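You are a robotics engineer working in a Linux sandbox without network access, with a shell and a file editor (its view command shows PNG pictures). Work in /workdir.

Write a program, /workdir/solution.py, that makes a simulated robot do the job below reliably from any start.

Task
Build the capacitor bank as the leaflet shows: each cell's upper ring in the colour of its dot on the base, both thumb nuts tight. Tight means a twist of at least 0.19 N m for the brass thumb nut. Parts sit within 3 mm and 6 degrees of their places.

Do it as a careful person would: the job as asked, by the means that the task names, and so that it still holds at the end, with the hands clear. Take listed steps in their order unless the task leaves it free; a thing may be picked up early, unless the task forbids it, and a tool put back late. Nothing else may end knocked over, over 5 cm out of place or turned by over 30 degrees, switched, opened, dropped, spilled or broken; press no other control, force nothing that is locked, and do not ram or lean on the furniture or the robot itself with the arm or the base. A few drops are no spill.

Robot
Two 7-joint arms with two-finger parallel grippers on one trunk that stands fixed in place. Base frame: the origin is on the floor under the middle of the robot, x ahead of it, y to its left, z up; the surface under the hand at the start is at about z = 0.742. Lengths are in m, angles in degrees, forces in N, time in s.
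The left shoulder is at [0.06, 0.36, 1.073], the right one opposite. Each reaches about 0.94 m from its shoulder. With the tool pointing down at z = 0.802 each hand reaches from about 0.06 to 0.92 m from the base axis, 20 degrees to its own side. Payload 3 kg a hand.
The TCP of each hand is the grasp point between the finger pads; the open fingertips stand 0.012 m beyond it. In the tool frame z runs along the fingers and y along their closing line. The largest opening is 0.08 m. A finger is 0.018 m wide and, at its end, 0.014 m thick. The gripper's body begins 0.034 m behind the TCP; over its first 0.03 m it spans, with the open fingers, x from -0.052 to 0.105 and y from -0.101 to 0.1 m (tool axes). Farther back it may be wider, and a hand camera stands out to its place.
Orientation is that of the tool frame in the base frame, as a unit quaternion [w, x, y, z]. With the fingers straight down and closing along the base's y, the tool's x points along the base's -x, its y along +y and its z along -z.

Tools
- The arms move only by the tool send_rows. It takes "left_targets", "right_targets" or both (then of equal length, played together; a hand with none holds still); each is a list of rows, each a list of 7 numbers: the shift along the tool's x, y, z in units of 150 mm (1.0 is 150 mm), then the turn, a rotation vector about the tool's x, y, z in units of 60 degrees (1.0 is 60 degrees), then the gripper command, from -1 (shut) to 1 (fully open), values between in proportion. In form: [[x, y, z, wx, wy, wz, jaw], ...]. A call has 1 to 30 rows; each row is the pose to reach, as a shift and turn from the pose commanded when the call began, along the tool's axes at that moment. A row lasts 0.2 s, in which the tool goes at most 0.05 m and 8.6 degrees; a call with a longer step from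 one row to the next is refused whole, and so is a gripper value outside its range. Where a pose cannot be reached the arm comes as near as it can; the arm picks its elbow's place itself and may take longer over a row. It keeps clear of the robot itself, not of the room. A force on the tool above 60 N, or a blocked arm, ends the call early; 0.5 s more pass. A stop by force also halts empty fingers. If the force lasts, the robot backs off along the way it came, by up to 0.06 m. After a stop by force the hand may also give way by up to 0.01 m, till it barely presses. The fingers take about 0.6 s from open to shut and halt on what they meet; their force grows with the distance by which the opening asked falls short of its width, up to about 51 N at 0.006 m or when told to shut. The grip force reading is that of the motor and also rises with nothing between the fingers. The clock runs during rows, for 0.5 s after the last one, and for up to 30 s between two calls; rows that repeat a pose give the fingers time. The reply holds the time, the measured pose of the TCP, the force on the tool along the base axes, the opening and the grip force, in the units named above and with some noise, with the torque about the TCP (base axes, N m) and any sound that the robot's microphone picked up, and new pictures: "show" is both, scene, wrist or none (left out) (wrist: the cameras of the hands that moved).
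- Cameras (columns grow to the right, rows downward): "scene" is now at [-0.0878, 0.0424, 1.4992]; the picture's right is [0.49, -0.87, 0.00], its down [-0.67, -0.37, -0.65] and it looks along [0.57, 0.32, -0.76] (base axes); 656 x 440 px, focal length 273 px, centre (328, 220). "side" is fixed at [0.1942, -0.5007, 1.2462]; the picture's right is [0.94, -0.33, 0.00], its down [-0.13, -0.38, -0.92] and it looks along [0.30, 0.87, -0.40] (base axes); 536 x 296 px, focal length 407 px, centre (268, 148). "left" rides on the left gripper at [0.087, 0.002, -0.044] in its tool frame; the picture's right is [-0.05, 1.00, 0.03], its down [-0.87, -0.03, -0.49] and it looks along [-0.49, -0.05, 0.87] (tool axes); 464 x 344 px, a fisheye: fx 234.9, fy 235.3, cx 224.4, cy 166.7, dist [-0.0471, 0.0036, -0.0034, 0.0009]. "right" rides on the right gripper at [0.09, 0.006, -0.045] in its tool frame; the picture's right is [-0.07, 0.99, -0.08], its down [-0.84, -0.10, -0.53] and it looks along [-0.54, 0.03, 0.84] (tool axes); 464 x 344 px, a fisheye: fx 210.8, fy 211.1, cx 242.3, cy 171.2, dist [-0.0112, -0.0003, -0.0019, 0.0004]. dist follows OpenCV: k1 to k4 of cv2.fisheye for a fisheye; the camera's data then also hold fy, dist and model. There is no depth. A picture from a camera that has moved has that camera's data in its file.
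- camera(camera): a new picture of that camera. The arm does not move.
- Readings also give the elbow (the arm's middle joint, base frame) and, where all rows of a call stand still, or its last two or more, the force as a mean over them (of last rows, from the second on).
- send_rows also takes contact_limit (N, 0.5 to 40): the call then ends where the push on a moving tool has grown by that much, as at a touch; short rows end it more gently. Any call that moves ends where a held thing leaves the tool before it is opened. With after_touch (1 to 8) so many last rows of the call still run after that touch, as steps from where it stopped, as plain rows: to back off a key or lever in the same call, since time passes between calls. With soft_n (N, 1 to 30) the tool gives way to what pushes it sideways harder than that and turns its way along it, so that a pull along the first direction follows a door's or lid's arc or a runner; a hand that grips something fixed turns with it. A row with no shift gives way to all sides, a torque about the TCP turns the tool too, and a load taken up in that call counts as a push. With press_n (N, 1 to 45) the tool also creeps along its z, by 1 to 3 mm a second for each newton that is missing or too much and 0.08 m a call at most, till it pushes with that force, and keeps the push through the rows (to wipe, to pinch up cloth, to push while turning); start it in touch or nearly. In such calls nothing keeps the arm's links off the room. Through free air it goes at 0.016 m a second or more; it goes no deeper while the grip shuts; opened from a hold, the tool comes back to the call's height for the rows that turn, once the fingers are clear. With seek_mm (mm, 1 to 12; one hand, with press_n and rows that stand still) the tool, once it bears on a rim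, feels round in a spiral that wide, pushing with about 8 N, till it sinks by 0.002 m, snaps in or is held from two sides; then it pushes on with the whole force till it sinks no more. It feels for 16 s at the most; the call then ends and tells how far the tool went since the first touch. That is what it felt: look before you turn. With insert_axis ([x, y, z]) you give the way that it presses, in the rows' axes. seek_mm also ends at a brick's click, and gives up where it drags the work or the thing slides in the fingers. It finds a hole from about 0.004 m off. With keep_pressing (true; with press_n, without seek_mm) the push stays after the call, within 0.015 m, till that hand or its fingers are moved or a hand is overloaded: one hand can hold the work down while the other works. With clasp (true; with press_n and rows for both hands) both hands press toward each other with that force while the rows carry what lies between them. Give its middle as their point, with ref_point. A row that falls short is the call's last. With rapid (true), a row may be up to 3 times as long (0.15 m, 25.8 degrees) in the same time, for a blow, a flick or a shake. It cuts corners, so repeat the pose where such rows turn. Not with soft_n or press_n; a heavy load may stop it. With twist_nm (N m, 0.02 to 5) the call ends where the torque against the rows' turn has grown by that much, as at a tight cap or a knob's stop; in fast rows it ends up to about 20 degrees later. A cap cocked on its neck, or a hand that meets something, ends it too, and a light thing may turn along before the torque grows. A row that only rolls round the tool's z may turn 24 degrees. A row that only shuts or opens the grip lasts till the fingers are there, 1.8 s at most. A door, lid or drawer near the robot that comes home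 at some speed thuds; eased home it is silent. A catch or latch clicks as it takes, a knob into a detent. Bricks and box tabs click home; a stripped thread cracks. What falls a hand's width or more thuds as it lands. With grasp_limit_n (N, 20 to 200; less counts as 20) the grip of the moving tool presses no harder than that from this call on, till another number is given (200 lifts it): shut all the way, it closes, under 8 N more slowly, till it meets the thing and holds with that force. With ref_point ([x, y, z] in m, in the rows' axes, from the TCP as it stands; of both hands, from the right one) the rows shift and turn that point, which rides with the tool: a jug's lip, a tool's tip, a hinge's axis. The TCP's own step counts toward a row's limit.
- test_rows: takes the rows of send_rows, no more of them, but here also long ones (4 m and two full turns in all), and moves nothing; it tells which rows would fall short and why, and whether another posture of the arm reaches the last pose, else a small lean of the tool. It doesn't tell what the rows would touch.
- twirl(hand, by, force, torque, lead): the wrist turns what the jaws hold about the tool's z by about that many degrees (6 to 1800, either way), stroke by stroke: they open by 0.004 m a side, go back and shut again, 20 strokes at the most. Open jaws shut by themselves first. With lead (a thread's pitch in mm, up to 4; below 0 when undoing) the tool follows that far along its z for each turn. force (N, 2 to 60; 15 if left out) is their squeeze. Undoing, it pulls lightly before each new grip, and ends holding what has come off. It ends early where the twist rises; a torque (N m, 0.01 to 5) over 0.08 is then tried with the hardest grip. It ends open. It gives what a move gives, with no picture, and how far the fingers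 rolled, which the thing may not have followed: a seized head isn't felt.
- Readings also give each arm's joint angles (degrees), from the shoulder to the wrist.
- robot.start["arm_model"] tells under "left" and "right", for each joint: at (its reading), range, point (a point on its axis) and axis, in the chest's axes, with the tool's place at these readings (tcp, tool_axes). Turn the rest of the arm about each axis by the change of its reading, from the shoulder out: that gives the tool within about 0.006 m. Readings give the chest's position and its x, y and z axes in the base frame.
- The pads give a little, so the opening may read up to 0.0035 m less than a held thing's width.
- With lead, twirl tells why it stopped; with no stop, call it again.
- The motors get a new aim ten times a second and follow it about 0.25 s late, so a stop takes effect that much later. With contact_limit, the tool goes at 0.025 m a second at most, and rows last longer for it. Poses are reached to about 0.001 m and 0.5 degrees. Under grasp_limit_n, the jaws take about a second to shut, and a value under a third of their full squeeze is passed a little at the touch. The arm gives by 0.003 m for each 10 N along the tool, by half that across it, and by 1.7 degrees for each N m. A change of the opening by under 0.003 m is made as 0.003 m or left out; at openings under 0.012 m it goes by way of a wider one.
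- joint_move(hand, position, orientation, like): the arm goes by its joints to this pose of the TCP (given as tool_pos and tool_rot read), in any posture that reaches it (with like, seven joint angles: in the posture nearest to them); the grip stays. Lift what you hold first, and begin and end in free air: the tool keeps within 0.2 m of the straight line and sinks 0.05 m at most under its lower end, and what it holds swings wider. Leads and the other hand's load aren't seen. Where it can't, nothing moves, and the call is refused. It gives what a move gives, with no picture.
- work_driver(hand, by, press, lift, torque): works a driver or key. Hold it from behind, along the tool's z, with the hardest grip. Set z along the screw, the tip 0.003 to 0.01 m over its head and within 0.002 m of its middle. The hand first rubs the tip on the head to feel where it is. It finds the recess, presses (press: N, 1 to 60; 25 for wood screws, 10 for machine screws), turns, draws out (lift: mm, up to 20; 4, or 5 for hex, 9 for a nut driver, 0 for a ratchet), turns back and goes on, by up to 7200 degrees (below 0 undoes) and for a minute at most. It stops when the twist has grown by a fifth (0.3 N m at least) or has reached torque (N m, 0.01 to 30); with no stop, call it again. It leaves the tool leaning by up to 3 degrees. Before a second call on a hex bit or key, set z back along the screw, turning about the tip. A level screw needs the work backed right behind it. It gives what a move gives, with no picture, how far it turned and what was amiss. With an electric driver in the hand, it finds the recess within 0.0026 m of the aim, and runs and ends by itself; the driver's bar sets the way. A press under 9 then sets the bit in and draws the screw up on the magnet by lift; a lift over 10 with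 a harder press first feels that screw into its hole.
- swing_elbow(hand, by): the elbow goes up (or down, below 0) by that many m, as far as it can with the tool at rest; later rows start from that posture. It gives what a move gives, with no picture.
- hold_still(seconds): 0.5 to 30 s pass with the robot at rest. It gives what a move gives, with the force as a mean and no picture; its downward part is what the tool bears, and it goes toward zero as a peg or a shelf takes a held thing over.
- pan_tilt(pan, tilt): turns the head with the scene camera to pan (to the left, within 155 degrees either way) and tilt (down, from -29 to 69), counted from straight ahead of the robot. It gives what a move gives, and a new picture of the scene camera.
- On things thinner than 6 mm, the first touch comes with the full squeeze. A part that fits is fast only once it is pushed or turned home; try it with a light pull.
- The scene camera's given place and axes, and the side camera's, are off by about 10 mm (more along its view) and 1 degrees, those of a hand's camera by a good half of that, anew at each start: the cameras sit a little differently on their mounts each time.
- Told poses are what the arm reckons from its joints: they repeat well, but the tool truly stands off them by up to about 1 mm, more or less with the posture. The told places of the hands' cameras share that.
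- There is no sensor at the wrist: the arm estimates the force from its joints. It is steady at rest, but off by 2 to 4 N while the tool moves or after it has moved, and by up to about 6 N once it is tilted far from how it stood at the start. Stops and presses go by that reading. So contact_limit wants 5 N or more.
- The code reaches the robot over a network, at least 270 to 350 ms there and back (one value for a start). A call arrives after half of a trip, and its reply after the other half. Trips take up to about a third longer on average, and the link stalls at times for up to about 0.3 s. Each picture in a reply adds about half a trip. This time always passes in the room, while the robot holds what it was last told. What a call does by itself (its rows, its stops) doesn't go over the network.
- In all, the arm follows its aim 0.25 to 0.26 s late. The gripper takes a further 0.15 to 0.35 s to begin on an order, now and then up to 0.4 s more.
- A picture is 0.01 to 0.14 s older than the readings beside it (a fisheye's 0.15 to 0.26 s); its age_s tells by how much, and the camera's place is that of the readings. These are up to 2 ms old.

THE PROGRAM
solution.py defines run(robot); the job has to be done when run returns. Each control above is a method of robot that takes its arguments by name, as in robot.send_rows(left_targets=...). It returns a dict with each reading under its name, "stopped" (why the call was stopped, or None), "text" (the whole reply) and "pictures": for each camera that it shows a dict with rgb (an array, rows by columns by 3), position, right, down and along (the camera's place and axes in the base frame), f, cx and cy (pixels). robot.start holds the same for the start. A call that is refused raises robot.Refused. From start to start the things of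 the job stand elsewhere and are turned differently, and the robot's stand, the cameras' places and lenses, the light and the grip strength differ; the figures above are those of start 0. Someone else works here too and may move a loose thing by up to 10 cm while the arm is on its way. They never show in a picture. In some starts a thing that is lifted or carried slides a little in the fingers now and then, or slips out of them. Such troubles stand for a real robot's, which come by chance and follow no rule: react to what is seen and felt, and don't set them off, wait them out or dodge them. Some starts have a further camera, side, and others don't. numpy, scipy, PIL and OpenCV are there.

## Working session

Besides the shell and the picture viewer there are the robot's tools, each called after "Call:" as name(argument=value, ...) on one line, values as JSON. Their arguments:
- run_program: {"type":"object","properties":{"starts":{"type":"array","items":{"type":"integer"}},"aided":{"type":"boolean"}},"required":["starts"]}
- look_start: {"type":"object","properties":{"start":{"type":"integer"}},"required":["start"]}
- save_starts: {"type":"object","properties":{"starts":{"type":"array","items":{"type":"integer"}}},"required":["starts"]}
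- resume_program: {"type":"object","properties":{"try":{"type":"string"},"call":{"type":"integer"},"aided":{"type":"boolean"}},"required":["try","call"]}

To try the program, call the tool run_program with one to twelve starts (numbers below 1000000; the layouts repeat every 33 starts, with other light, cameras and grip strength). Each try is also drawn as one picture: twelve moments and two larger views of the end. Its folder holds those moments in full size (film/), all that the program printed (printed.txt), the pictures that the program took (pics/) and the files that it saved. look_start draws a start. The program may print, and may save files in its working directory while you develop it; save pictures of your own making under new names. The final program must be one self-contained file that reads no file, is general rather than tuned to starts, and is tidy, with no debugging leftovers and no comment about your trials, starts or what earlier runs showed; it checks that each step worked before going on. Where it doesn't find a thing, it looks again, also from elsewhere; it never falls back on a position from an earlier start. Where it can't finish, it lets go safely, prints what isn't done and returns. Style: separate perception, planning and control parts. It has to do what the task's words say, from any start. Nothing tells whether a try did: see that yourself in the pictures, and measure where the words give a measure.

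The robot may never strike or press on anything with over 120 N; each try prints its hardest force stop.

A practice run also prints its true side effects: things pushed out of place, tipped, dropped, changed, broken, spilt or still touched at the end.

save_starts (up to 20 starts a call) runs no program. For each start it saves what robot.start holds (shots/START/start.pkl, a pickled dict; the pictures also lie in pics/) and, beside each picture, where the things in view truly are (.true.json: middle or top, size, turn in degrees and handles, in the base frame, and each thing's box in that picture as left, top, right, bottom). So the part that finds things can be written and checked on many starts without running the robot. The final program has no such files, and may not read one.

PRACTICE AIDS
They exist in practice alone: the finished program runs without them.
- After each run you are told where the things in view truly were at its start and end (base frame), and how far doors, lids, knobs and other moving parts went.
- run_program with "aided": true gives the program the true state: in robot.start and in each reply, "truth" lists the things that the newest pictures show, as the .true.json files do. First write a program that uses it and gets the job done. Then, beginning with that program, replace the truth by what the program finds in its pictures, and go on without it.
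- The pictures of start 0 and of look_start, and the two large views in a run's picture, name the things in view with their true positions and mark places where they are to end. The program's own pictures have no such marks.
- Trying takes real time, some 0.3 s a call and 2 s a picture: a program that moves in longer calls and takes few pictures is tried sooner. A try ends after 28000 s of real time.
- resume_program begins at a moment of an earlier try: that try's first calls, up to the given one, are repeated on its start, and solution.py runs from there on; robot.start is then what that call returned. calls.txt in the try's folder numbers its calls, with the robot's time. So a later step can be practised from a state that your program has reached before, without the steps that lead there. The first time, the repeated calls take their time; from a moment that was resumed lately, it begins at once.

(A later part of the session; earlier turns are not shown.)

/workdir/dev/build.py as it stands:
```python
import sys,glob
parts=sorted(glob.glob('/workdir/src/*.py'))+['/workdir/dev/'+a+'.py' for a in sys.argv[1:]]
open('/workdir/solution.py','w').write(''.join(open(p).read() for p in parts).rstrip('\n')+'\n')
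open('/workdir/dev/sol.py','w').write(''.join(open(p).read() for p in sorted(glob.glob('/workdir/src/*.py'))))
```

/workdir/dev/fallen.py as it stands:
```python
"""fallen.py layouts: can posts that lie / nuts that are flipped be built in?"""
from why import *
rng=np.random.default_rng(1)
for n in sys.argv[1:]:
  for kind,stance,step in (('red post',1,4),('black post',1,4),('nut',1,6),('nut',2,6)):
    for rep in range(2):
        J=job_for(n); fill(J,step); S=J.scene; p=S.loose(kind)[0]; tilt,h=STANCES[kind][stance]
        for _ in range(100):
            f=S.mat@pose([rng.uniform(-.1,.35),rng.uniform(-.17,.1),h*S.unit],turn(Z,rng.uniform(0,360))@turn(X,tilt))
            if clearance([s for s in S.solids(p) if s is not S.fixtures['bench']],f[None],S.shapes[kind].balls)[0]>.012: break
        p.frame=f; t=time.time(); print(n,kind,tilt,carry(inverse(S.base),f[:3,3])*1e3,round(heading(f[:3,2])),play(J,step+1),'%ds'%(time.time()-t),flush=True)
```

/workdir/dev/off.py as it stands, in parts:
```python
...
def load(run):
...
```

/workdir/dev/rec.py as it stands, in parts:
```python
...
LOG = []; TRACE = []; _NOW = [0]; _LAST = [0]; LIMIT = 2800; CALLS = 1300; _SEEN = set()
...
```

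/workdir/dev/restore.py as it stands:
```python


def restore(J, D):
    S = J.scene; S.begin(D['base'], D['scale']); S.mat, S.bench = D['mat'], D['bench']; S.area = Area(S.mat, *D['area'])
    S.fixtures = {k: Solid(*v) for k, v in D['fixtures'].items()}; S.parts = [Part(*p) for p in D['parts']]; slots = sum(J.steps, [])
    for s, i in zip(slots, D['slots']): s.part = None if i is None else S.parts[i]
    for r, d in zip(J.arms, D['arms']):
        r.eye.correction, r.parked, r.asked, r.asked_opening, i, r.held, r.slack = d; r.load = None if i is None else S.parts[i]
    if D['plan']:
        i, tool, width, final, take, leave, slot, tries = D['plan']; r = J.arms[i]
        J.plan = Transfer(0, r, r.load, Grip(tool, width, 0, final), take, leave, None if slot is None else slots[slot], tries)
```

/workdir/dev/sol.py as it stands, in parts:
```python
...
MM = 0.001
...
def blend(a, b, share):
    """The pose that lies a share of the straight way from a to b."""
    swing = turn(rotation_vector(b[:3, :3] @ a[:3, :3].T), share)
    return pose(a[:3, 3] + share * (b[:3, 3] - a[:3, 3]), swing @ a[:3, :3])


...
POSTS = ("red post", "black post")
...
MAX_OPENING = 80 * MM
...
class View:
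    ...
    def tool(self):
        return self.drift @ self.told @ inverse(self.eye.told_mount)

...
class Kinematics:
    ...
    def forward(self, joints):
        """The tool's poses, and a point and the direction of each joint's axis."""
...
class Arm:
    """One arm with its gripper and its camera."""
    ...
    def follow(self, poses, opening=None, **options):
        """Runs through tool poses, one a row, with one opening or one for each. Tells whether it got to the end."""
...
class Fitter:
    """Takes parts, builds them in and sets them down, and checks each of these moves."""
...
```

```bash
cd /workdir; cat src/b_shapes.py
```

```text
@dataclass
class Solid:
    """A box, or a cylinder about its frame's z, with half sizes along the frame's axes."""
    frame: np.ndarray
    half: tuple
    round: bool = False
    holes: tuple = ()  # (x, y, radius) of bores along z that can be seen through

    def moved(self, frame):
        return Solid(frame @ self.frame, self.half, self.round, self.holes)

    def local(self, points):
        return (points - self.frame[:3, 3]) @ self.frame[:3, :3]

    def distance(self, points):
        local = np.abs(self.local(points))
        if self.round:
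            beyond = np.stack([np.hypot(local[..., 0], local[..., 1]) - self.half[0], local[..., 2] - self.half[2]], -1)
        else:
            beyond = local - self.half
        return length(np.maximum(beyond, 0), axis=-1) + np.minimum(beyond.max(-1), 0)

    def hides(self, eye, points):
        """Which points lie behind this solid as seen from the eye."""
        start, half = self.local(eye), np.maximum(np.array(self.half) - 0.3 * MM, 0)
        way = self.local(points) - start + 1e-12
        a, b = (-half - start) / way, (half - start) / way
        enter, leave = np.minimum(a, b).max(-1), np.minimum(np.maximum(a, b).min(-1), 1)
        if self.round:
            speed = (way[..., :2] ** 2).sum(-1)
            nearest = -(way[..., :2] @ start[:2]) / speed
            chord = np.sqrt(np.maximum(nearest ** 2 - (start[:2] @ start[:2] - half[0] ** 2) / speed, 0))
            enter, leave = np.maximum(enter, nearest - chord), np.minimum(leave, nearest + chord)
        hidden = np.maximum(enter, 0) < leave
        for x, y, radius in self.holes:
            ends = [length(start[:2] + t[..., None] * way[..., :2] - [x, y], axis=-1) for t in (enter, leave)]
            hidden &= np.maximum(*ends) > radius + 0.1 * MM
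        return hidden


PAINTS = ["blue", "red", "copper", "brass", "black", "dark", "white"]


class Shape:
    """A thing's surface, sampled for comparison with pictures. It is put together in mm.

    An edge sample holds a point, the edge's direction and the normals of the faces on either side;
    a marked one shows also where it is no outline. A spot holds a point and its normal, and has a paint.
    """

    def __init__(self, scale=1.0, spacing=2.0, quorum=15):
        self.unit, self.spacing, self.quorum = scale * MM, spacing, quorum  # quorum: the edge samples that have to show
        self.solids, self.edges, self.marked = [], np.zeros((0, 4, 3)), np.zeros(0, bool)
        self.spots, self.paints = np.zeros((0, 2, 3)), np.zeros(0, str)

    def steps(self, start, end, coarse=1):
        count = np.clip(round(length(np.subtract(end, start)) / self.spacing / coarse), 1, 40)
        return np.linspace(start, end, 2 * count + 1)[1::2]

    def add_edges(self, points, direction, one_side, other_side, marked=True):
        rows = np.stack(np.broadcast_arrays(points * self.unit, direction, one_side, other_side), -2).reshape(-1, 4, 3)
        self.edges, self.marked = np.r_[self.edges, rows], np.r_[self.marked, np.full(len(rows), marked)]

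    def add_spots(self, points, normals, paint):
        rows = np.stack(np.broadcast_arrays(points * self.unit, normals), -2).reshape(-1, 2, 3)
        self.spots, self.paints = np.r_[self.spots, rows], np.r_[self.paints, np.full(len(rows), paint)]

    def spokes(self, radius, coarse=1, least=12):
        angles = np.linspace(0, 2 * np.pi, max(least, round(2 * np.pi * radius / self.spacing / coarse)), endpoint=False)
        return np.stack([np.cos(angles), np.sin(angles), 0 * angles], -1)

    def turned(self, profile, centre=(0, 0, 0)):
        """Adds a round body: (radius, height, paint of what follows), up its outside and inward on top."""
        corners, paints = np.array([row[:2] for row in profile], float), [row[2] for row in profile]
        normals = unit(np.diff(corners, axis=0) @ [[0, -1], [1, 0]])
        for k, (normal, start, end) in enumerate(zip(normals, corners, corners[1:])):
            if k:
                out, before = self.spokes(start[0]), normals[k - 1]
                self.add_edges(centre + start[0] * out + start[1] * Z, np.cross(Z, out), before[0] * out + before[1] * Z,
                               normal[0] * out + normal[1] * Z, paints[k] != paints[k - 1] or normal @ before < 0.3)
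            for radius, height in self.steps(start, end, 2):
                out = self.spokes(radius, 2.5, 8)
                self.add_spots(centre + radius * out + height * Z, normal[0] * out + normal[1] * Z, paints[k])
            if end[1] > start[1]:
                out, radius = self.spokes(0, least=40), min(start[0], end[0])
                sides = [(normal[0] * out + normal[1] * Z) @ turn(Z, angle) for angle in (-4.5, 4.5)]
                points = np.array([centre + r * out + height * Z for r, height in self.steps(start, end)])
                self.add_edges(points, normal[0] * Z - normal[1] * out, *sides, marked=False)
                self.solids.append(Solid(pose((centre + (start[1] + end[1]) / 2 * Z) * self.unit),
                                         np.array([radius, radius, (end[1] - start[1]) / 2]) * self.unit, True))
        return self

    def plate(self, size, paint, holes=(), chamfer=0.0, centre=(0, 0, 0)):
        """Adds a box with chamfered bores (x, y, radius) along z."""
        half, axes = np.array(size) / 2, np.eye(3)
        for k, one, other in itertools.product(range(3), (-1, 1), (-1, 1)):
            sides = one * axes[k - 1], other * axes[k - 2]
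            self.add_edges(centre + self.steps(*[half * (sum(sides) + end * axes[k]) for end in (-1, 1)]), axes[k], *sides,
                           marked=paint != "copper")  # on copper a glint hides the edge
        for k, side in itertools.product(range(3), (-1, 1)):
            points = lattice(*[[side * h] if i == k else self.steps(-h, h, 2) for i, h in enumerate(half)]).reshape(-1, 3)
            for x, y, radius in holes:
                points = points[length(points[:, :2] - [x, y], axis=1) > radius + chamfer + 0.5]
            self.add_spots(centre + points, side * axes[k], paint)
        for (x, y, radius), side in itertools.product(holes, (-1, 1)):
            out, mouth = self.spokes(radius, least=30), np.add(centre, [x, y, side * half[2]])
            slope = unit(side * Z - out)
            self.add_edges(mouth + (radius + chamfer) * out, np.cross(Z, out), side * Z, slope)
            self.add_edges(mouth + radius * out - side * chamfer * Z, np.cross(Z, out), slope, -out, False)
        self.solids.append(Solid(pose(np.array(centre) * self.unit), half * self.unit, False, np.array(holes) * self.unit))
        return self

    def join(self, other, frame):
        """Adds another shape's edges and solids at a pose."""
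        edges = other.edges @ frame[:3, :3].T
        edges[:, 0] += frame[:3, 3]
        self.edges, self.marked = np.r_[self.edges, edges], np.r_[self.marked, other.marked]
        self.solids += [solid.moved(frame) for solid in other.solids]
        return self

    @cached_property
    def painted_spots(self):
        """Some spots of each paint, and the index of that paint."""
        order = np.random.default_rng(0).permutation(len(self.spots))
        chosen = [(i, k) for k, paint in enumerate(PAINTS) for i in order[self.paints[order] == paint][:60]]
        return self.spots[[i for i, _ in chosen]], np.array([k for _, k in chosen])

    @cached_property
    def balls(self):
        """Points of the surface as balls without a radius, for clearance."""
        points = self.edges[:, 0]
        points = points[np.unique(np.rint(points / (5 * MM)), axis=0, return_index=True)[1]]
        return np.c_[points, np.zeros(len(points))]

    @cached_property
    def top(self):
        """The edge samples and the spots' points of the widest face that looks up."""
        face = self.spots[self.spots[:, 1, 2] > 0.99, 0]
        height = face[np.argmax(length(face[:, :2], axis=1)), 2]
        return self.edges[abs(self.edges[:, 0, 2] - height) < 1e-6], face[abs(face[:, 2] - height) < 1e-6]

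    def facing(self, eye):
        """The edge samples that show from a place in the shape's frame, and which of them are outlines."""
        fronts = np.einsum("nij,nj->ni", self.edges[:, 2:], eye - self.edges[:, 0]) > 0
        shown = (fronts[:, 0] != fronts[:, 1]) | (self.marked & fronts.all(1))
        for solid in self.solids:
            shown[shown] = ~solid.hides(eye, self.edges[shown, 0])
        return self.edges[shown], ~fronts[shown].all(1)


# ======================================================================================
# The kit and the hand
# ======================================================================================
# The kit's sizes are nominal and in mm; its one common scale is measured on the base. The base's frame
# lies on its top face between the rods, with x from the red end to the black end and the dots at -y.
# Every other part has its frame in its middle; a cell's z points to its red ring.

PITCH = 42
SEATS = (np.arange(6) - 2.5) * PITCH
DOTS = np.array([[x, -31.6, 0.0] for x in SEATS])
RODS = (-142.2, 142.2)
POCKETS = (-2 * PITCH, 0, 2 * PITCH)
ROD_HEIGHT, SPACER_HEIGHT, POCKET_HEIGHT, BASE_HEIGHT = 98, 16, 3.9, 14
SIZES = {"link": (67.7, 19.75, 6), "frame": (308, 50, 9), "bar": (308, 28, 8), "cell": (35, 35, 78),
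         "red post": (20, 20, 22), "black post": (20, 20, 22), "nut": (26, 26, 13)}
COUNTS = {"link": 5, "frame": 1, "bar": 1, "cell": 6, "red post": 1, "black post": 1, "nut": 2}
BEAMS = ("frame", "bar")
PLATES = ("link", *BEAMS)
POSTS = ("red post", "black post")
CELL_BODY, CELL_DIAGONAL, CELL_IN_TRAY = 64, 71.5, 43
NUT_RUN, THREAD_PITCH = 5.3, 1  # a nut's way from the start of the thread down to the bar, and its way in a turn

# The workplace is built round its grey mat: corners (m) of what is fixed, from the mat's middle.
FURNITURE = {"bench": ((-1, -0.212, -0.05), (1.5, 1, 0)),
             "wall": ((-1, -1.5, -1), (-0.437, 1, 2)),
             "back wall": ((-1, 0.48, -1), (2, 1, 2)),
             "rail": ((0.445, 0.08, 0), (0.48, 0.115, 0.012)),
             "fuse box": ((0.473, 0.045, 0), (0.57, 0.152, 0.09)),
             "instruments": ((0.55, 0.045, 0), (1.5, 0.2, 0.1)),
             "wiring chart": ((0.55, 0.2, 0), (1.5, 1, 0.35))}
LEAFLET_LEAN = 60


def with_dots(shape):
    for dot, paint in zip(DOTS, itertools.cycle(["red", "black"])):
        shape.turned([(5.5, 0, ""), (4.5, 0, paint), (0, 0, "")], dot)
    return shape


def base_shape(scale):
    shape = with_dots(Shape(scale).plate((314.5, 75, BASE_HEIGHT), "", centre=(0, 0, -BASE_HEIGHT / 2)))
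    for x in RODS:
        shape.turned([(9, 0, ""), (8, 0, "black"), (8, SPACER_HEIGHT, "black"), (2.8, SPACER_HEIGHT, ""),
                      (2.8, ROD_HEIGHT, ""), (0, ROD_HEIGHT, "")], x * X)
    for x, end in itertools.product(POCKETS, (-1, 1)):
        shape.plate((2.6, 27, POCKET_HEIGHT), "", centre=(x + 36.15 * end, 0, POCKET_HEIGHT / 2))
        for y in (-12.2, 12.2):
            shape.plate((16.7, 2.6, POCKET_HEIGHT), "", centre=(x + 26.5 * end, y, POCKET_HEIGHT / 2))
    return shape


def mat_shape():
    return Shape(spacing=12).plate((770, 380, 0.1), "")


def tray_shape(scale):
    return Shape(scale, 4).plate((207, 133, 22), "black", [(x, y, 19.5) for x in (-72, 0, 72) for y in (-35, 35)])


def kit_shapes(scale):
    def post(paint):
        return Shape(scale, 1.2).turned([(0, -11, "brass"), (9.8, -11, "brass"), (9.8, -5.3, "brass"), (5, -5.3, paint),
                                         (5, 8.8, paint), (3.5, 10.8, paint), (0, 10.8, "")])

    rod_holes = [(x, 0, 3.8) for x in RODS]
    return {
        "link": Shape(scale).plate(SIZES["link"], "copper", [(-21, 0, 4.4), (21, 0, 4.4)], 1),
        "frame": Shape(scale, 3).plate(SIZES["frame"], "dark", rod_holes + [(x, 0, 18.15) for x in SEATS], 1.5),
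        "bar": Shape(scale).plate(SIZES["bar"], "white", rod_holes + [(x, 0, 5.8) for x in SEATS[::5]], 1.5),
        "cell": Shape(scale, 2.5).turned([
            (0, -39, ""), (2.9, -38.8, ""), (2.9, -34, ""), (7.9, -34, ""), (7.9, -32, "black"), (16.1, -32, "black"),
            (17.4, -30.7, "black"), (17.4, -24, "blue"), (17.4, 24, "red"), (17.4, 30.7, "red"), (16.1, 32, "red"),
            (7.9, 32, ""), (7.9, 34, ""), (2.9, 34, ""), (2.9, 38.8, ""), (0, 39, "")]),
        "red post": post("red"),
        "black post": post("black"),
        "nut": Shape(scale, 1.5).turned([(0, -6.5, ""), (3.8, -6.5, "brass"), (7, -6.5, "brass"), (7, -2.5, "brass"),
                                         (12.45, -2.5, "brass"), (12.45, 6.5, "brass"), (3.8, 6.5, ""), (0, 6.5, "")])}


MAX_OPENING = 80 * MM
FINGERTIP = 12 * MM


def mirrored(low, high):
    """A box of one finger and its twin on the other."""
    return [(np.array(low), np.array(high)),
            (np.array([low[0], -high[1], low[2]]), np.array([high[0], -low[1], high[2]]))]


def finger_boxes(opening):
    """The fingers as boxes (lowest and highest corner) in the tool's frame."""
    boxes = []
    for half_x, y0, y1, z0, z1 in ((9, 0, 14, -6, 12), (9, 8, 20, -16, -6), (10, 12, 27, -35, -16)):
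        boxes += mirrored([-half_x * MM, opening / 2 + y0 * MM, z0 * MM], [half_x * MM, opening / 2 + y1 * MM, z1 * MM])
    return boxes


def sight_blockers(opening):
    palm = Solid(pose([0, 0, -0.072]), (0.024, 0.105, 0.039))
    return [palm] + [Solid(pose((low + high) / 2), (high - low) / 2 + 2 * MM) for low, high in finger_boxes(opening)]


def box_balls(low, high, rounding, spacing):
    """Balls (x, y, z, radius) that line a box with rounded edges."""
    low, high = np.asarray(low) + rounding, np.asarray(high) - rounding
    grid = lattice(*[np.linspace(a, b, int(np.ceil((b - a) / spacing)) + 1) for a, b in zip(low, high)])
    outside = np.ones(grid.shape[:3], bool)
    outside[1:-1, 1:-1, 1:-1] = False
    return np.c_[grid[outside], np.full(outside.sum(), rounding)]


def chain_balls(start, end, radius, count):
    return np.c_[np.linspace(start, end, count), np.full(count, radius)]


def moved_balls(frame, balls):
    return np.c_[carry(frame, balls[:, :3]), balls[:, 3]]


def finger_balls(opening, stouter=0.0):
    wider = [stouter, stouter, 0]
    return np.vstack([box_balls(low - wider, high + wider, 0.0, 5 * MM) for low, high in finger_boxes(opening)])


def palm_balls():
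    """The hand behind the fingers in the tool's frame: palm, rear box, camera on its bracket, lens, wrist."""
    camera = moved_balls(pose([0.096, 0, -0.064], turn(Y, -34)), box_balls([-15, -18, -15], [15, 18, 15], 2, 7) * MM)
    return np.vstack([box_balls([-21, -102, -104], [21, 102, -34], 8, 10) * MM,
                      box_balls([-30, -40, -104], [30, 40, -44], 12, 14) * MM,
                      box_balls([-52, -18, -83], [-26, 18, -42], 1, 7) * MM,
                      camera, chain_balls(camera[:, :3].mean(0), [0.025, 0, -0.097], 7 * MM, 9),
                      chain_balls([85, 3, -42], [90, 3, -50], 10, 2) * MM,
                      chain_balls([0, 0, -140], [0, 0, -200], 48, 4) * MM,
                      chain_balls([0, -89, -113], [0, 89, -113], 13, 14) * MM,
                      chain_balls([0, -72, -134], [0, 72, -134], 24, 9) * MM])


PALM = palm_balls()
```

```bash
cd /workdir; ls runs | tail -40 | tr '\n' ' '; for r in runs/02[023]_*; do n=$(grep -cE 'trouble|giving' $r/out.txt); [ $n -gt 0 ] && { echo "== $r"; grep -v '~' $r/out.txt | grep -B2 -E 'trouble|giving' | cut -c1-170; }; done | head -150; cat v/fallen1.txt v/fallen5.txt
```

```text
019_start34 019_start35 019_start37 020_start33 020_start38 020_start39 020_start40 020_start41 020_start42 020_start43 020_start44 020_start45 020_start46 020_start56 020_start67 021_start67 022_start116 022_start47 022_start48 022_start49 022_start51 022_start52 022_start53 022_start54 022_start61 022_start68 022_start69 022_start70 023_start129 023_start55 023_start57 023_start58 023_start59 023_start60 023_start62 023_start64 023_start65 023_start72 023_start77 023_start94 == runs/020_start33
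   [148] sink [1.  0.  3.6] True miss [1.  3.8 0.4]
   [149] KEY the left tool went since the first touch: [-0.0037, 0.006, -0.0037]
trouble: the bank is not where it was
--
   [572] sink [-0.3  0.3  1.9] True miss [0.6 2.4 0. ]
   [580] right thumb nut [0.5 3.5 3.5] [-0.4  0.4  2.6]
trouble: the right thumb nut does not sit right
   [600] right thumb nut [0.8 2.5 1.9] [0.3 0.7 2.1]
trouble: the right thumb nut does not sit right
--
   [641] KEY the left tool went since the first touch: [-0.004, -0.0059, -0.0034]
   [643] sink [-2.8 -5.9  3.2] True miss [1.2 2.9 0.2]
trouble: the right thumb nut does not go in
   [646] joint_move STOP stopped (left hand): the held thing left the tool
   [646] KEY heard: thud
trouble: the left arm stopped on its way: stopped (left hand): the held thing left the tool; the commanded pose is now the measured one
   [646] t=1528 cost 0.0 at [576.4  251.58 864.86] tilt 0/2 grip [ 0.23 -0.09 10.59]
trouble: the nut has slipped
--
   [677] sink [-0.1  0.1  2.5] True miss [0.6 2.4 0.2]
   [685] right thumb nut [0.4 2.6 3.2] [0.2 0.3 1.9]
trouble: the right thumb nut does not sit right
   [705] right thumb nut [0.6 2.6 1.7] [0.5 0.3 2.2]
trouble: the right thumb nut does not sit right
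--
   [721] sink [ 0.1 -0.5  2.6] True miss [1.  2.2 0.3]
   [729] right thumb nut [0.4 3.2 3.3] [-0.1 -0.4  2.4]
trouble: the right thumb nut does not sit right
   [748] right thumb nut [0.2 2.6 0.4] [0.2 0.2 2.5]
trouble: the right thumb nut does not sit right
--
   [764] sink [ 0.1 -0.6  2.6] True miss [0.6 2.  0.1]
   [772] right thumb nut [0.5 2.6 1.3] [0.1 0.5 2.3]
trouble: the right thumb nut does not sit right
== runs/020_start38
   [108] sink [ 0.5 -0.7  3.4] True miss [1.  3.9 0.7]
   [109] KEY the left tool went since the first touch: [-0.0044, 0.0038, -0.0035]
trouble: the bank is not where it was
--
   [568] sink [ 0.4 -0.2  1.2] True miss [0.8 0.8 0.1]
   [576] right thumb nut [0.4 2.6 2.3] [-0.4 -0.2  2.1]
trouble: the right thumb nut does not sit right
== runs/020_start39
left hand: link to lower link 3
   [111] t=192 cost 1.1 at [652.5  108.8  766.82] tilt 10/10 grip [ 0.   0.  10.7]
trouble: the fingers did not get round the link
--
   [161] send_rows STOP stopped in row 3 (left hand): it sank and bears again, or is held from two sides
   [161] KEY the left tool went since the first touch: [-0.0034, -0.0001, -0.004]
trouble: the bank is not where it was
   [165] joint_move STOP stopped (left hand): the held thing left the tool
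   [165] KEY heard: thud
trouble: the left arm stopped on its way: stopped (left hand): the held thing left the tool; the commanded pose is now the measured one
   [165] t=321 cost 2.4 at [667.08 322.96 762.54] tilt 10/10 grip [-0.3  -0.24 10.99]
trouble: the link has slipped
--
   [325] t=739 cost 2.8 at [546.58 218.2  767.02] tilt 25/65 grip [ 1.81  0.   26.66]
   [332] grip 33.6 34.7 14.0
trouble: the bank is not where it was
--
   [506] sink [ 0.4 -0.4 -0.6] False miss [ 0.6 -0.1  1.3]
   [514] upper link 2 [ 0.7 -0.   1.4] [ 0.5  0.5 -0. ]
giving up: no link is to be found
== runs/020_start40
   [283] t=649 cost 23.1 at [924.4  155.31 763.77] tilt 40/0 grip [ 0.   20.43  0.  ]
   [290] grip 28.5 60.9 14.0
trouble: the fingers did not close on the cell
--
right hand: nut to left thumb nut
   [540] t=1234 cost 0.0 at [ 441.51 -118.52  753.47] tilt 0/0 grip [ 0.   0.  10.6]
trouble: the nut is not where it was
== runs/020_start42
   [495] KEY the left tool went since the first touch: [-0.0005, -0.0004, -0.0001]
   [497] sink [2.1 0.3 3.7] True miss [3.2 3.6 0.5]
trouble: the red post does not go in
--
   [528] t=1318 cost 1.0 at [497.75 305.4  737.28] tilt 10/10 grip [ 0.    0.   10.75]
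   [535] grip 28.2 28.9 14.0
trouble: the bank is not where it was
== runs/020_start43
   [348] sink [ 0.2 -0.4  0.9] False miss [0.7 0.8 0.3]
   [356] cell 2 [4.4 4.2 7.4] [ 4.4 -0.5 -1.9]
trouble: the cell 2 does not sit right
   [375] cell 2 [3.  1.9 6.7] [2.9 0.4 0.2]
trouble: the cell 2 does not sit right
== runs/020_start45
   [180] t=329 cost 4.9 at [800.47 338.83 762.16] tilt 25/65 grip [-1.81  0.   27.78]
   [187] grip 34.7 36.3 14.0
trouble: the bank is not where it was
--
   [237] t=522 cost 4.5 at [508.69 -11.3  762.16] tilt 27/65 grip [ 1.81  0.   17.42]
   [245] grip 34.7 36.3 10.0
trouble: there is no clear way for the arm
== runs/020_start46
   [556] sink [0.2 0.1 0.5] True miss [1.  0.9 0.1]
   [564] left thumb nut [2.8 4.1 6.3] [-2.8  0.1  2.7]
trouble: the left thumb nut does not sit right
== runs/020_start56
right hand: black post to black post
   [438] t=1089 cost 0.0 at [539.39 198.63 754.71] tilt 0/0 grip [0.  0.  7.7]
trouble: the black post is not where it was
== runs/020_start67
   [307] sink [ 0.1 -0.2  0.4] False miss [0.4 0.6 0.3]
   [316] cell 3 [3.3 3.2 4.6] [-1.9  2.7  1.8]
trouble: the cell 3 does not sit right
--
right hand: nut to right thumb nut
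   [532] t=1258 cost 0.0 at [ 501.07 -296.25  736.78] tilt 0/0 grip [ 0.    0.   10.57]
trouble: the nut is not where it was
--
   [728] send_rows STOP stopped in row 1 (right hand): the held thing left the tool
   [729] firm -0.07 0.01 79.8
trouble: the fingers did not close on the nut
left hand: turning the left thumb nut
trouble: the left thumb nut is not where it was
--
   [824] firm 0.89 0.66 10.1
right hand: turning the left thumb nut
trouble: the left thumb nut is not where it was
== runs/022_start48
   [514] joint_move STOP stopped (right hand): the held thing left the tool
   [514] KEY heard: thud
trouble: the right arm stopped on its way: stopped (right hand): the held thing left the tool; the commanded pose is now the measured one
== runs/022_start51
   [359] sink [0.6 0.  0.8] False miss [0.7 1.  0.2]
   [367] cell 6 [2.5 3.  3.8] [-2.3  1.  -1.8]
trouble: the cell 6 does not sit right
== runs/022_start54
left hand: cell to a free spot
   [229] t=546 cost 7.2 at [749.71 367.27 765.28] tilt 5/5 grip [ 6.97  0.   -0.61]
trouble: the cell is not where it was
== runs/022_start61
   [129] sink [ 0.2 -0.8  0.8] False miss [0.7 0.5 0.2]
   [137] lower link 1 [0.4 0.  0.2] [0.1 0.4 0. ]
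trouble: no link can be brought into its place
trouble: no link can be brought into its place
giving up: no link can be brought into its place
== runs/022_start68
   [264] t=654 cost 3.1 at [493.97 -17.8  755.35] tilt 45/45 grip [-1.41  0.   25.73]
   [272] grip 31.7 32.7 14.0
trouble: the bank is not where it was
--
right hand: bar to clamp bar
   [467] t=1119 cost 9.6 at [447.    89.7  745.42] tilt 9/0 grip [0.   0.   9.76]
trouble: the fingers did not get round the bar
--
left hand: nut to right thumb nut
   [538] t=1263 cost 0.0 at [711.56 -81.29 745.06] tilt 0/0 grip [ 0.   0.  10.6]
trouble: the nut is not where it was
1 red post 108 [112.1  68.3  -6. ] -143 **no red post can be brought into its place 16s
1 red post 108 [ 311.8 -100.4   -6. ] -42 R>reE20:4(10/0) R>reE20:7(26/50) 73s
5 red post 108 [  43.  -178.4   -6.2] -44 R>reE20:7(26/50) 48s
```

```bash
cd /workdir; for r in runs/023_*; do n=$(grep -cE 'trouble|giving' $r/out.txt); [ $n -gt 0 ] && { echo "== $r"; grep -v '~' $r/out.txt | grep -B2 -E 'trouble|giving' | cut -c1-150; }; done | head -90; cat dev/job.py dev/why.py dev/resume.py
```

```text
== runs/023_start58
   [154] sink [-0.1 -0.9  3.8] True miss [1.  3.7 0.1]
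   [155] KEY the left tool went since the first touch: [-0.0025, 0.0037, -0.0045]
trouble: the link has slipped
--
left hand: red post to red post
   [456] t=1107 cost 0.0 at [474.73 -57.82 756.68] tilt 0/0 grip [0.   0.   8.25]
trouble: the red post is not where it was
== runs/023_start60
   [226] t=506 cost 20.6 at [666.15 449.96 766.24] tilt 20/0 grip [  0.   -21.36   0.  ]
   [234] grip 0.0 67.6 14.0
trouble: the fingers did not close on the cell
--
   [257] grip 68.5 67.6 14.0
   [258] send_rows STOP stopped in row 3 (left hand): the held thing left the tool
trouble: the cell has slipped
--
   [383] sink [-3.5  2.7  0.9] False miss [2.3 1.2 1.8]
   [391] cell 6 [0.9 0.  0. ] [ 0.7  0.5 -0. ]
trouble: no cell can be brought into its place
trouble: no cell can be brought into its place
giving up: no cell can be brought into its place
== runs/023_start62
   [183] sink [ 0.4  0.2 69.9] False miss [ 0.2 70.3  0.2]
   [184] send_rows STOP stopped in row 19 (right hand): the held thing left the tool
trouble: the frame has slipped
--
right hand: nut to right thumb nut
   [539] t=1287 cost 0.4 at [ 700.46 -201.17  755.37] tilt 0/0 grip [ 0.    0.   10.55]
trouble: the nut is not where it was
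== runs/023_start64
   [143] KEY the right tool went since the first touch: [-0.0015, -0.0073, -0.0006]
   [145] sink [-1.  -7.1 -0.3] False miss [3.1 3.4 2.1]
trouble: the link has slid too far in the fingers
--
left hand: link to lower link 3
   [165] t=327 cost 2.0 at [ 488.38 -253.54  762.29] tilt 10/10 grip [ 0.    0.   10.88]
trouble: the link is not where it was
--
   [406] sink [-0.1  0.3  1.4] False miss [0.5 1.2 0.3]
   [414] cell 6 [0.4 0.  0. ] [-0.3 -0.2 -0. ]
trouble: no link can be brought into its place
--
   [468] sink [-0.4  0.1  0.2] False miss [ 0.2 -0.1  2.3]
   [476] upper link 2 [ 0.6 -0.   1.7] [ 0.6  0.1 -0. ]
trouble: no link can be brought into its place
== runs/023_start65
left hand: red post to red post
   [432] t=1043 cost 0.0 at [ 615.48 -193.63  749.91] tilt 0/0 grip [0. 0. 8.]
trouble: the red post is not where it was
== runs/023_start77
   [425] send_rows STOP stopped in row 10 (left hand): the held thing left the tool
   [425] KEY heard: thud
trouble: the red post has slipped
"""job_at(run, idx): a Job with the state last saved at or before that call, and the arms as they stood at idx"""
from show import *
import types
exec(open('/workdir/dev/restore.py').read())
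_C={}
def job_at(run,idx):
    if run not in _C: _C.clear(); _C[run]=load_t(run)
    L,E,V,T=_C[run]; J=Job(types.SimpleNamespace(start=L[0][2])); restore(J,[t[2] for t in T if t[1]=='state' and t[0]<=idx][-1])
    for a in J.arms: a.note([r for n,k,r in L[:idx+1] if 'left_tool_pos' in r][-1]); a.asked=a.tool
    return J,L,V,T
import sys; sys.path.insert(0,'/workdir/dev')
from tplan2 import *
np.set_printoptions(suppress=True,precision=1,linewidth=200)
def fill(J,n):
    for step in J.steps[:n]:
        for s in step:
            if s.part is None: p=J.scene.loose(s.kind)[0]; p.frame=s.pose(J.scene); p.built_in=True; s.part=p
def why(J,part,frame=None):
    P=J.planner; frame=part.frame if frame is None else frame
    for arm in J.arms:
      for w in sorted({g.width for g in P.grips(arm,part.kind)}):
        gs=[g for g in P.grips(arm,part.kind) if g.width==w]; spins=pose(rotation=turn(Z,np.arange(0,360,180 if part.kind in PLATES else 10)))
        t=(frame@spins@np.array([g.tool for g in gs])[:,None]).reshape(-1,4,4); so=P.obstacles(part)
        t=t[angle_between(t[:,:3,2],-Z)<66]; print(arm.side,len(t),end=' ')
        for name,f in (('reach',lambda t:-arm.kinematics.shortfall(t)),('fing',lambda t:clearance(so,shifted(t,1.5*MM*Z),finger_balls(w+GAPS[-1]))-.2*MM),('palm',lambda t:clearance(so,t,PALM)-1.5*MM),('gap',lambda t:finger_gaps(so,t,w)),('ik',lambda t:arm.kinematics.solve(t)[1]*MM),('links',lambda t:ball_clearance(so,*arm.kinematics.link_balls(arm.kinematics.solve(t)[0]))-3*MM),('up',lambda t:np.isfinite(P.posture_costs(arm,shifted(t,.1*Z),so,3*MM)[0])*MM)):
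            if len(t): c=f(t); t=t[c>0]; print(name,len(t),'(%.1f)'%(c.max()*1e3),end=' ')
        print()
def where(J):
    S=J.scene; print('base',S.base[:3,3]*1e3,round(heading(S.base[:3,0])),round(S.scale,3),'on mat',carry(inverse(S.mat),S.base[:3,3])*1e3)
    for p in S.parts:
        if not p.built_in: print(' ',p.kind,carry(inverse(S.base),p.frame[:3,3])*1e3,'tilt %.0f'%angle_between(p.frame[:3,2],Z))
"""resume.py run idx [calls] [extra..] : builds solution.py that goes on from the state saved at call idx of that run"""
import sys,pickle,base64,zlib,subprocess,numpy as np,copy,os
run,idx=sys.argv[1],int(sys.argv[2]); calls=int(sys.argv[3]) if len(sys.argv)>3 else 1100
L=pickle.load(open(f'/workdir/runs/{run}/log.pkl','rb')); T=pickle.load(open(f'/workdir/runs/{run}/trace.pkl','rb'))
D=[t[2] for t in T if t[1]=='state' and t[0]==idx][-1]
st=copy.deepcopy(L[0][2]); st.pop('truth',0)
for p in st['pictures'].values(): p['rgb']=p['rgb']*0
last=[r for n,k,r in L[:idx+1] if 'left_tool_pos' in r][-1]; last={k:v for k,v in last.items() if k.startswith(('left_','right_'))}
blob=base64.b64encode(zlib.compress(pickle.dumps((st,last,D))))
open('/workdir/dev/_resume.py','w').write(open('/workdir/dev/restore.py').read()+f'''
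import pickle as _p, base64 as _b, zlib as _z
_ST, _READ, _D = _p.loads(_z.decompress(_b.b64decode({blob!r})))
_init = Job.__init__
def _resumed(self, robot):
    robot.start = _ST; LOG[0] = ('start', {{}}, _ST); _init(self, robot)
    for r in self.arms: r.note(_READ)
    restore(self, _D); globals()['CALLS'] = {calls}; globals()['LIMIT'] = 1e9
Job.__init__ = _resumed
Lookout.survey = lambda self: None
''')
subprocess.run(['python3','/workdir/dev/build.py','_resume']+sys.argv[4:]+['rec'])
```

```bash
cd /workdir; cat > dev/drop.py <<'E'


# ---- dev only: lets go of some parts on the way, to practise finding them again ----
LIMIT, CALLS = 3800, 1800
_DROP = dict(rng=None, left=None, due=None)
def _dropping(arm):
    print(f'   [{len(LOG)-1}] DROP {arm.load.kind} at {arm.tool[:3,3]*1e3}')
    arm.follow([arm.asked] * 4, min(arm.opening + 8 * MM, MAX_OPENING)); arm.follow([arm.asked] * 4, 0)
    arm.stopped = 'the held thing left the tool'; _DROP['due'] = None
def _is_due(arm):
    if _DROP['due'] is None or not arm.load: return False
    _DROP['due'] -= 1
    return _DROP['due'] < 0
_take, _swing, _line = Fitter.take, Arm.swing, Arm.line
def _take2(self, plan):
    D = _DROP
    if D['rng'] is None:
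        D['rng'] = r = np.random.default_rng(int(LOG[0][2]['pictures']['scene']['rgb'].sum()))
        todo = [('link', r.integers(3)), ('frame', 0), ('cell', r.integers(1, 6)), ('link', 4), (r.choice(POSTS), 0), ('bar', 0), ('nut', r.integers(2))]
        D['left'] = [list(todo[k]) for k in r.choice(7, 4, False, np.array([.5, .5, 2, 1, 2, 1, 2]) / 9)]
    D['due'] = None
    for item in D['left']:
        if item[0] == plan.part.kind:
            item[1] -= 1
            if item[1] == -1: D['due'] = D['rng'].choice(3, p=[.4, .4, .2])
    _take(self, plan)
def _swing2(self, tool, joints):
    if not _is_due(self): return _swing(self, tool, joints)
    q = self.joints + _DROP['rng'].uniform(.1, 1) * (joints - self.joints)
    _swing(self, self.kinematics.forward(q[None])[0][0], q); _dropping(self); return False
def _line2(self, *corners, **kw):
    if not _is_due(self): return _line(self, *corners, **kw)
    k = min(1, len(corners) - 1); end = blend(corners[k - 1] if k else self.asked, corners[k], _DROP['rng'].uniform(.1, 1))
    _line(self, *corners[:k], end, **dict(kw, stride=0.01)); _dropping(self); return False
Fitter.take, Arm.swing, Arm.line = _take2, _swing2, _line2
E
python3 - <<'E'
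import pickle,numpy as np
np.set_printoptions(precision=0,suppress=True)
for r,i in (('020_start33',646),('020_start39',165),('022_start48',514),('023_start62',184),('023_start77',425)):
    L=pickle.load(open(f'/workdir/runs/{r}/log.pkl','rb')); n,k,x=L[i]; s='left' if 'left hand' in x['stopped'] else 'right'
    j=i
    while not(L[j][0]=='send_rows' and L[j][1].get(s+'_targets',[[0]*7])[-1][6]>-.99): j-=1
    print(r,n,np.array(x[s+'_tool_pos'])*1e3,x[s+'_grip_width'],'since grip',x['clock']-L[j][2]['clock'],np.array(L[j][2][s+'_tool_pos'])*1e3)
E
cat v/fallen1.txt v/fallen5.txt
```

```text
020_start33 joint_move [ 587.  295. 1041.] 0.0 since grip 111.20000000000005 [591. 260. 875.]
020_start39 joint_move [ 463.  374. 1319.] 0.0 since grip 38.19999999999999 [581. 192. 760.]
022_start48 joint_move [ 666. -151.  953.] 0.0 since grip 8.0 [ 700. -316.  760.]
023_start62 send_rows [596.  73. 800.] 0.0378 since grip 20.69999999999999 [496.  89. 762.]
023_start77 send_rows [ 542. -103.  902.] 0.0 since grip 4.7000000000000455 [ 542. -103.  759.]
1 red post 108 [112.1  68.3  -6. ] -143 **no red post can be brought into its place 16s
1 red post 108 [ 311.8 -100.4   -6. ] -42 R>reE20:4(10/0) R>reE20:7(26/50) 73s
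1 black post 108 [  89.9 -152.5   -6. ] -49 R>blE20:9(22/54) 45s
5 red post 108 [  43.  -178.4   -6.2] -44 R>reE20:7(26/50) 48s
5 red post 108 [ -58.2 -118.4   -6.2] 81 L>reE20:4(10/0) L>reE20:10(45/31) 75s
```

```bash
cd /workdir; export OMP_NUM_THREADS=1 OPENBLAS_NUM_THREADS=1; pkill -f 'fallen.py 5'; python3 dev/build.py rec drop; (echo; echo "LOG=[(0,0,{'pictures':{'scene':{'rgb':np.array([5])}}})]"; cat dev/drop.py) >> dev/sol.py; timeout 560 python3 dev/mock.py 9 0 1 2>&1 | tail -50; python3 dev/build.py rec drop; cat v/fallen1.txt v/fallen5.txt
```

```text
left hand: link to lower link 2
left hand: link to lower link 3
left hand: link to lower link 1
   [0] DROP link at [732.9078 104.3538 893.2273]
trouble: the left arm stopped on its way: the held thing left the tool
left hand: frame to cell frame
left hand: cell to a free spot
left hand: cell to cell 5
left hand: cell to a free spot
left hand: cell to cell 3
left hand: cell to a free spot
left hand: cell to cell 1
   [0] DROP cell at [568.8415 237.5161 898.9862]
left hand: cell to cell 4
left hand: cell to cell 2
left hand: cell to cell 6
left hand: link to upper link 2
left hand: link to upper link 1
   [0] DROP link at [611.8888 158.2502 892.0281]
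trouble: the left arm stopped on its way: the held thing left the tool
left hand: black post to black post
left hand: red post to red post
   [0] DROP red post at [653.655  420.692  899.1403]
trouble: the left arm stopped on its way: the held thing left the tool
left hand: bar to clamp bar
left hand: nut to right thumb nut
left hand: nut to left thumb nut
left hand: turning the right thumb nut
left hand: turning the left thumb nut
left hand: turning the right thumb nut
the bank is built
628 calls 1114 s
1 red post 108 [112.1  68.3  -6. ] -143 **no red post can be brought into its place 16s
1 red post 108 [ 311.8 -100.4   -6. ] -42 R>reE20:4(10/0) R>reE20:7(26/50) 73s
1 black post 108 [  89.9 -152.5   -6. ] -49 R>blE20:9(22/54) 45s
1 black post 108 [315.6  11.1  -6. ] 0 R>blE20:8(26/50) 44s
1 nut 180 [  10.3 -146.8   -7.1] 155 L>nuE26:6(22/54) L>nuE26:7(26/50) 41s
1 nut 180 [ 118.1 -156.9   -7.1] 30 L>nuE26:6(26/50) L>nuE26:7(26/50) 41s
1 nut 90 [ 152.  -117.4   -0.9] 108 L>nuE26:7(26/50) 38s
1 nut 90 [ -27.8 -168.9   -0.9] 113 L>nuE26:7(26/50) 38s
5 red post 108 [  43.  -178.4   -6.2] -44 R>reE20:7(26/50) 48s
5 red post 108 [ -58.2 -118.4   -6.2] 81 L>reE20:4(10/0) L>reE20:10(45/31) 75s
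5 black post 108 [-10.4 -68.   -6.2] 164 R>blE20:7(26/50) 46s
```

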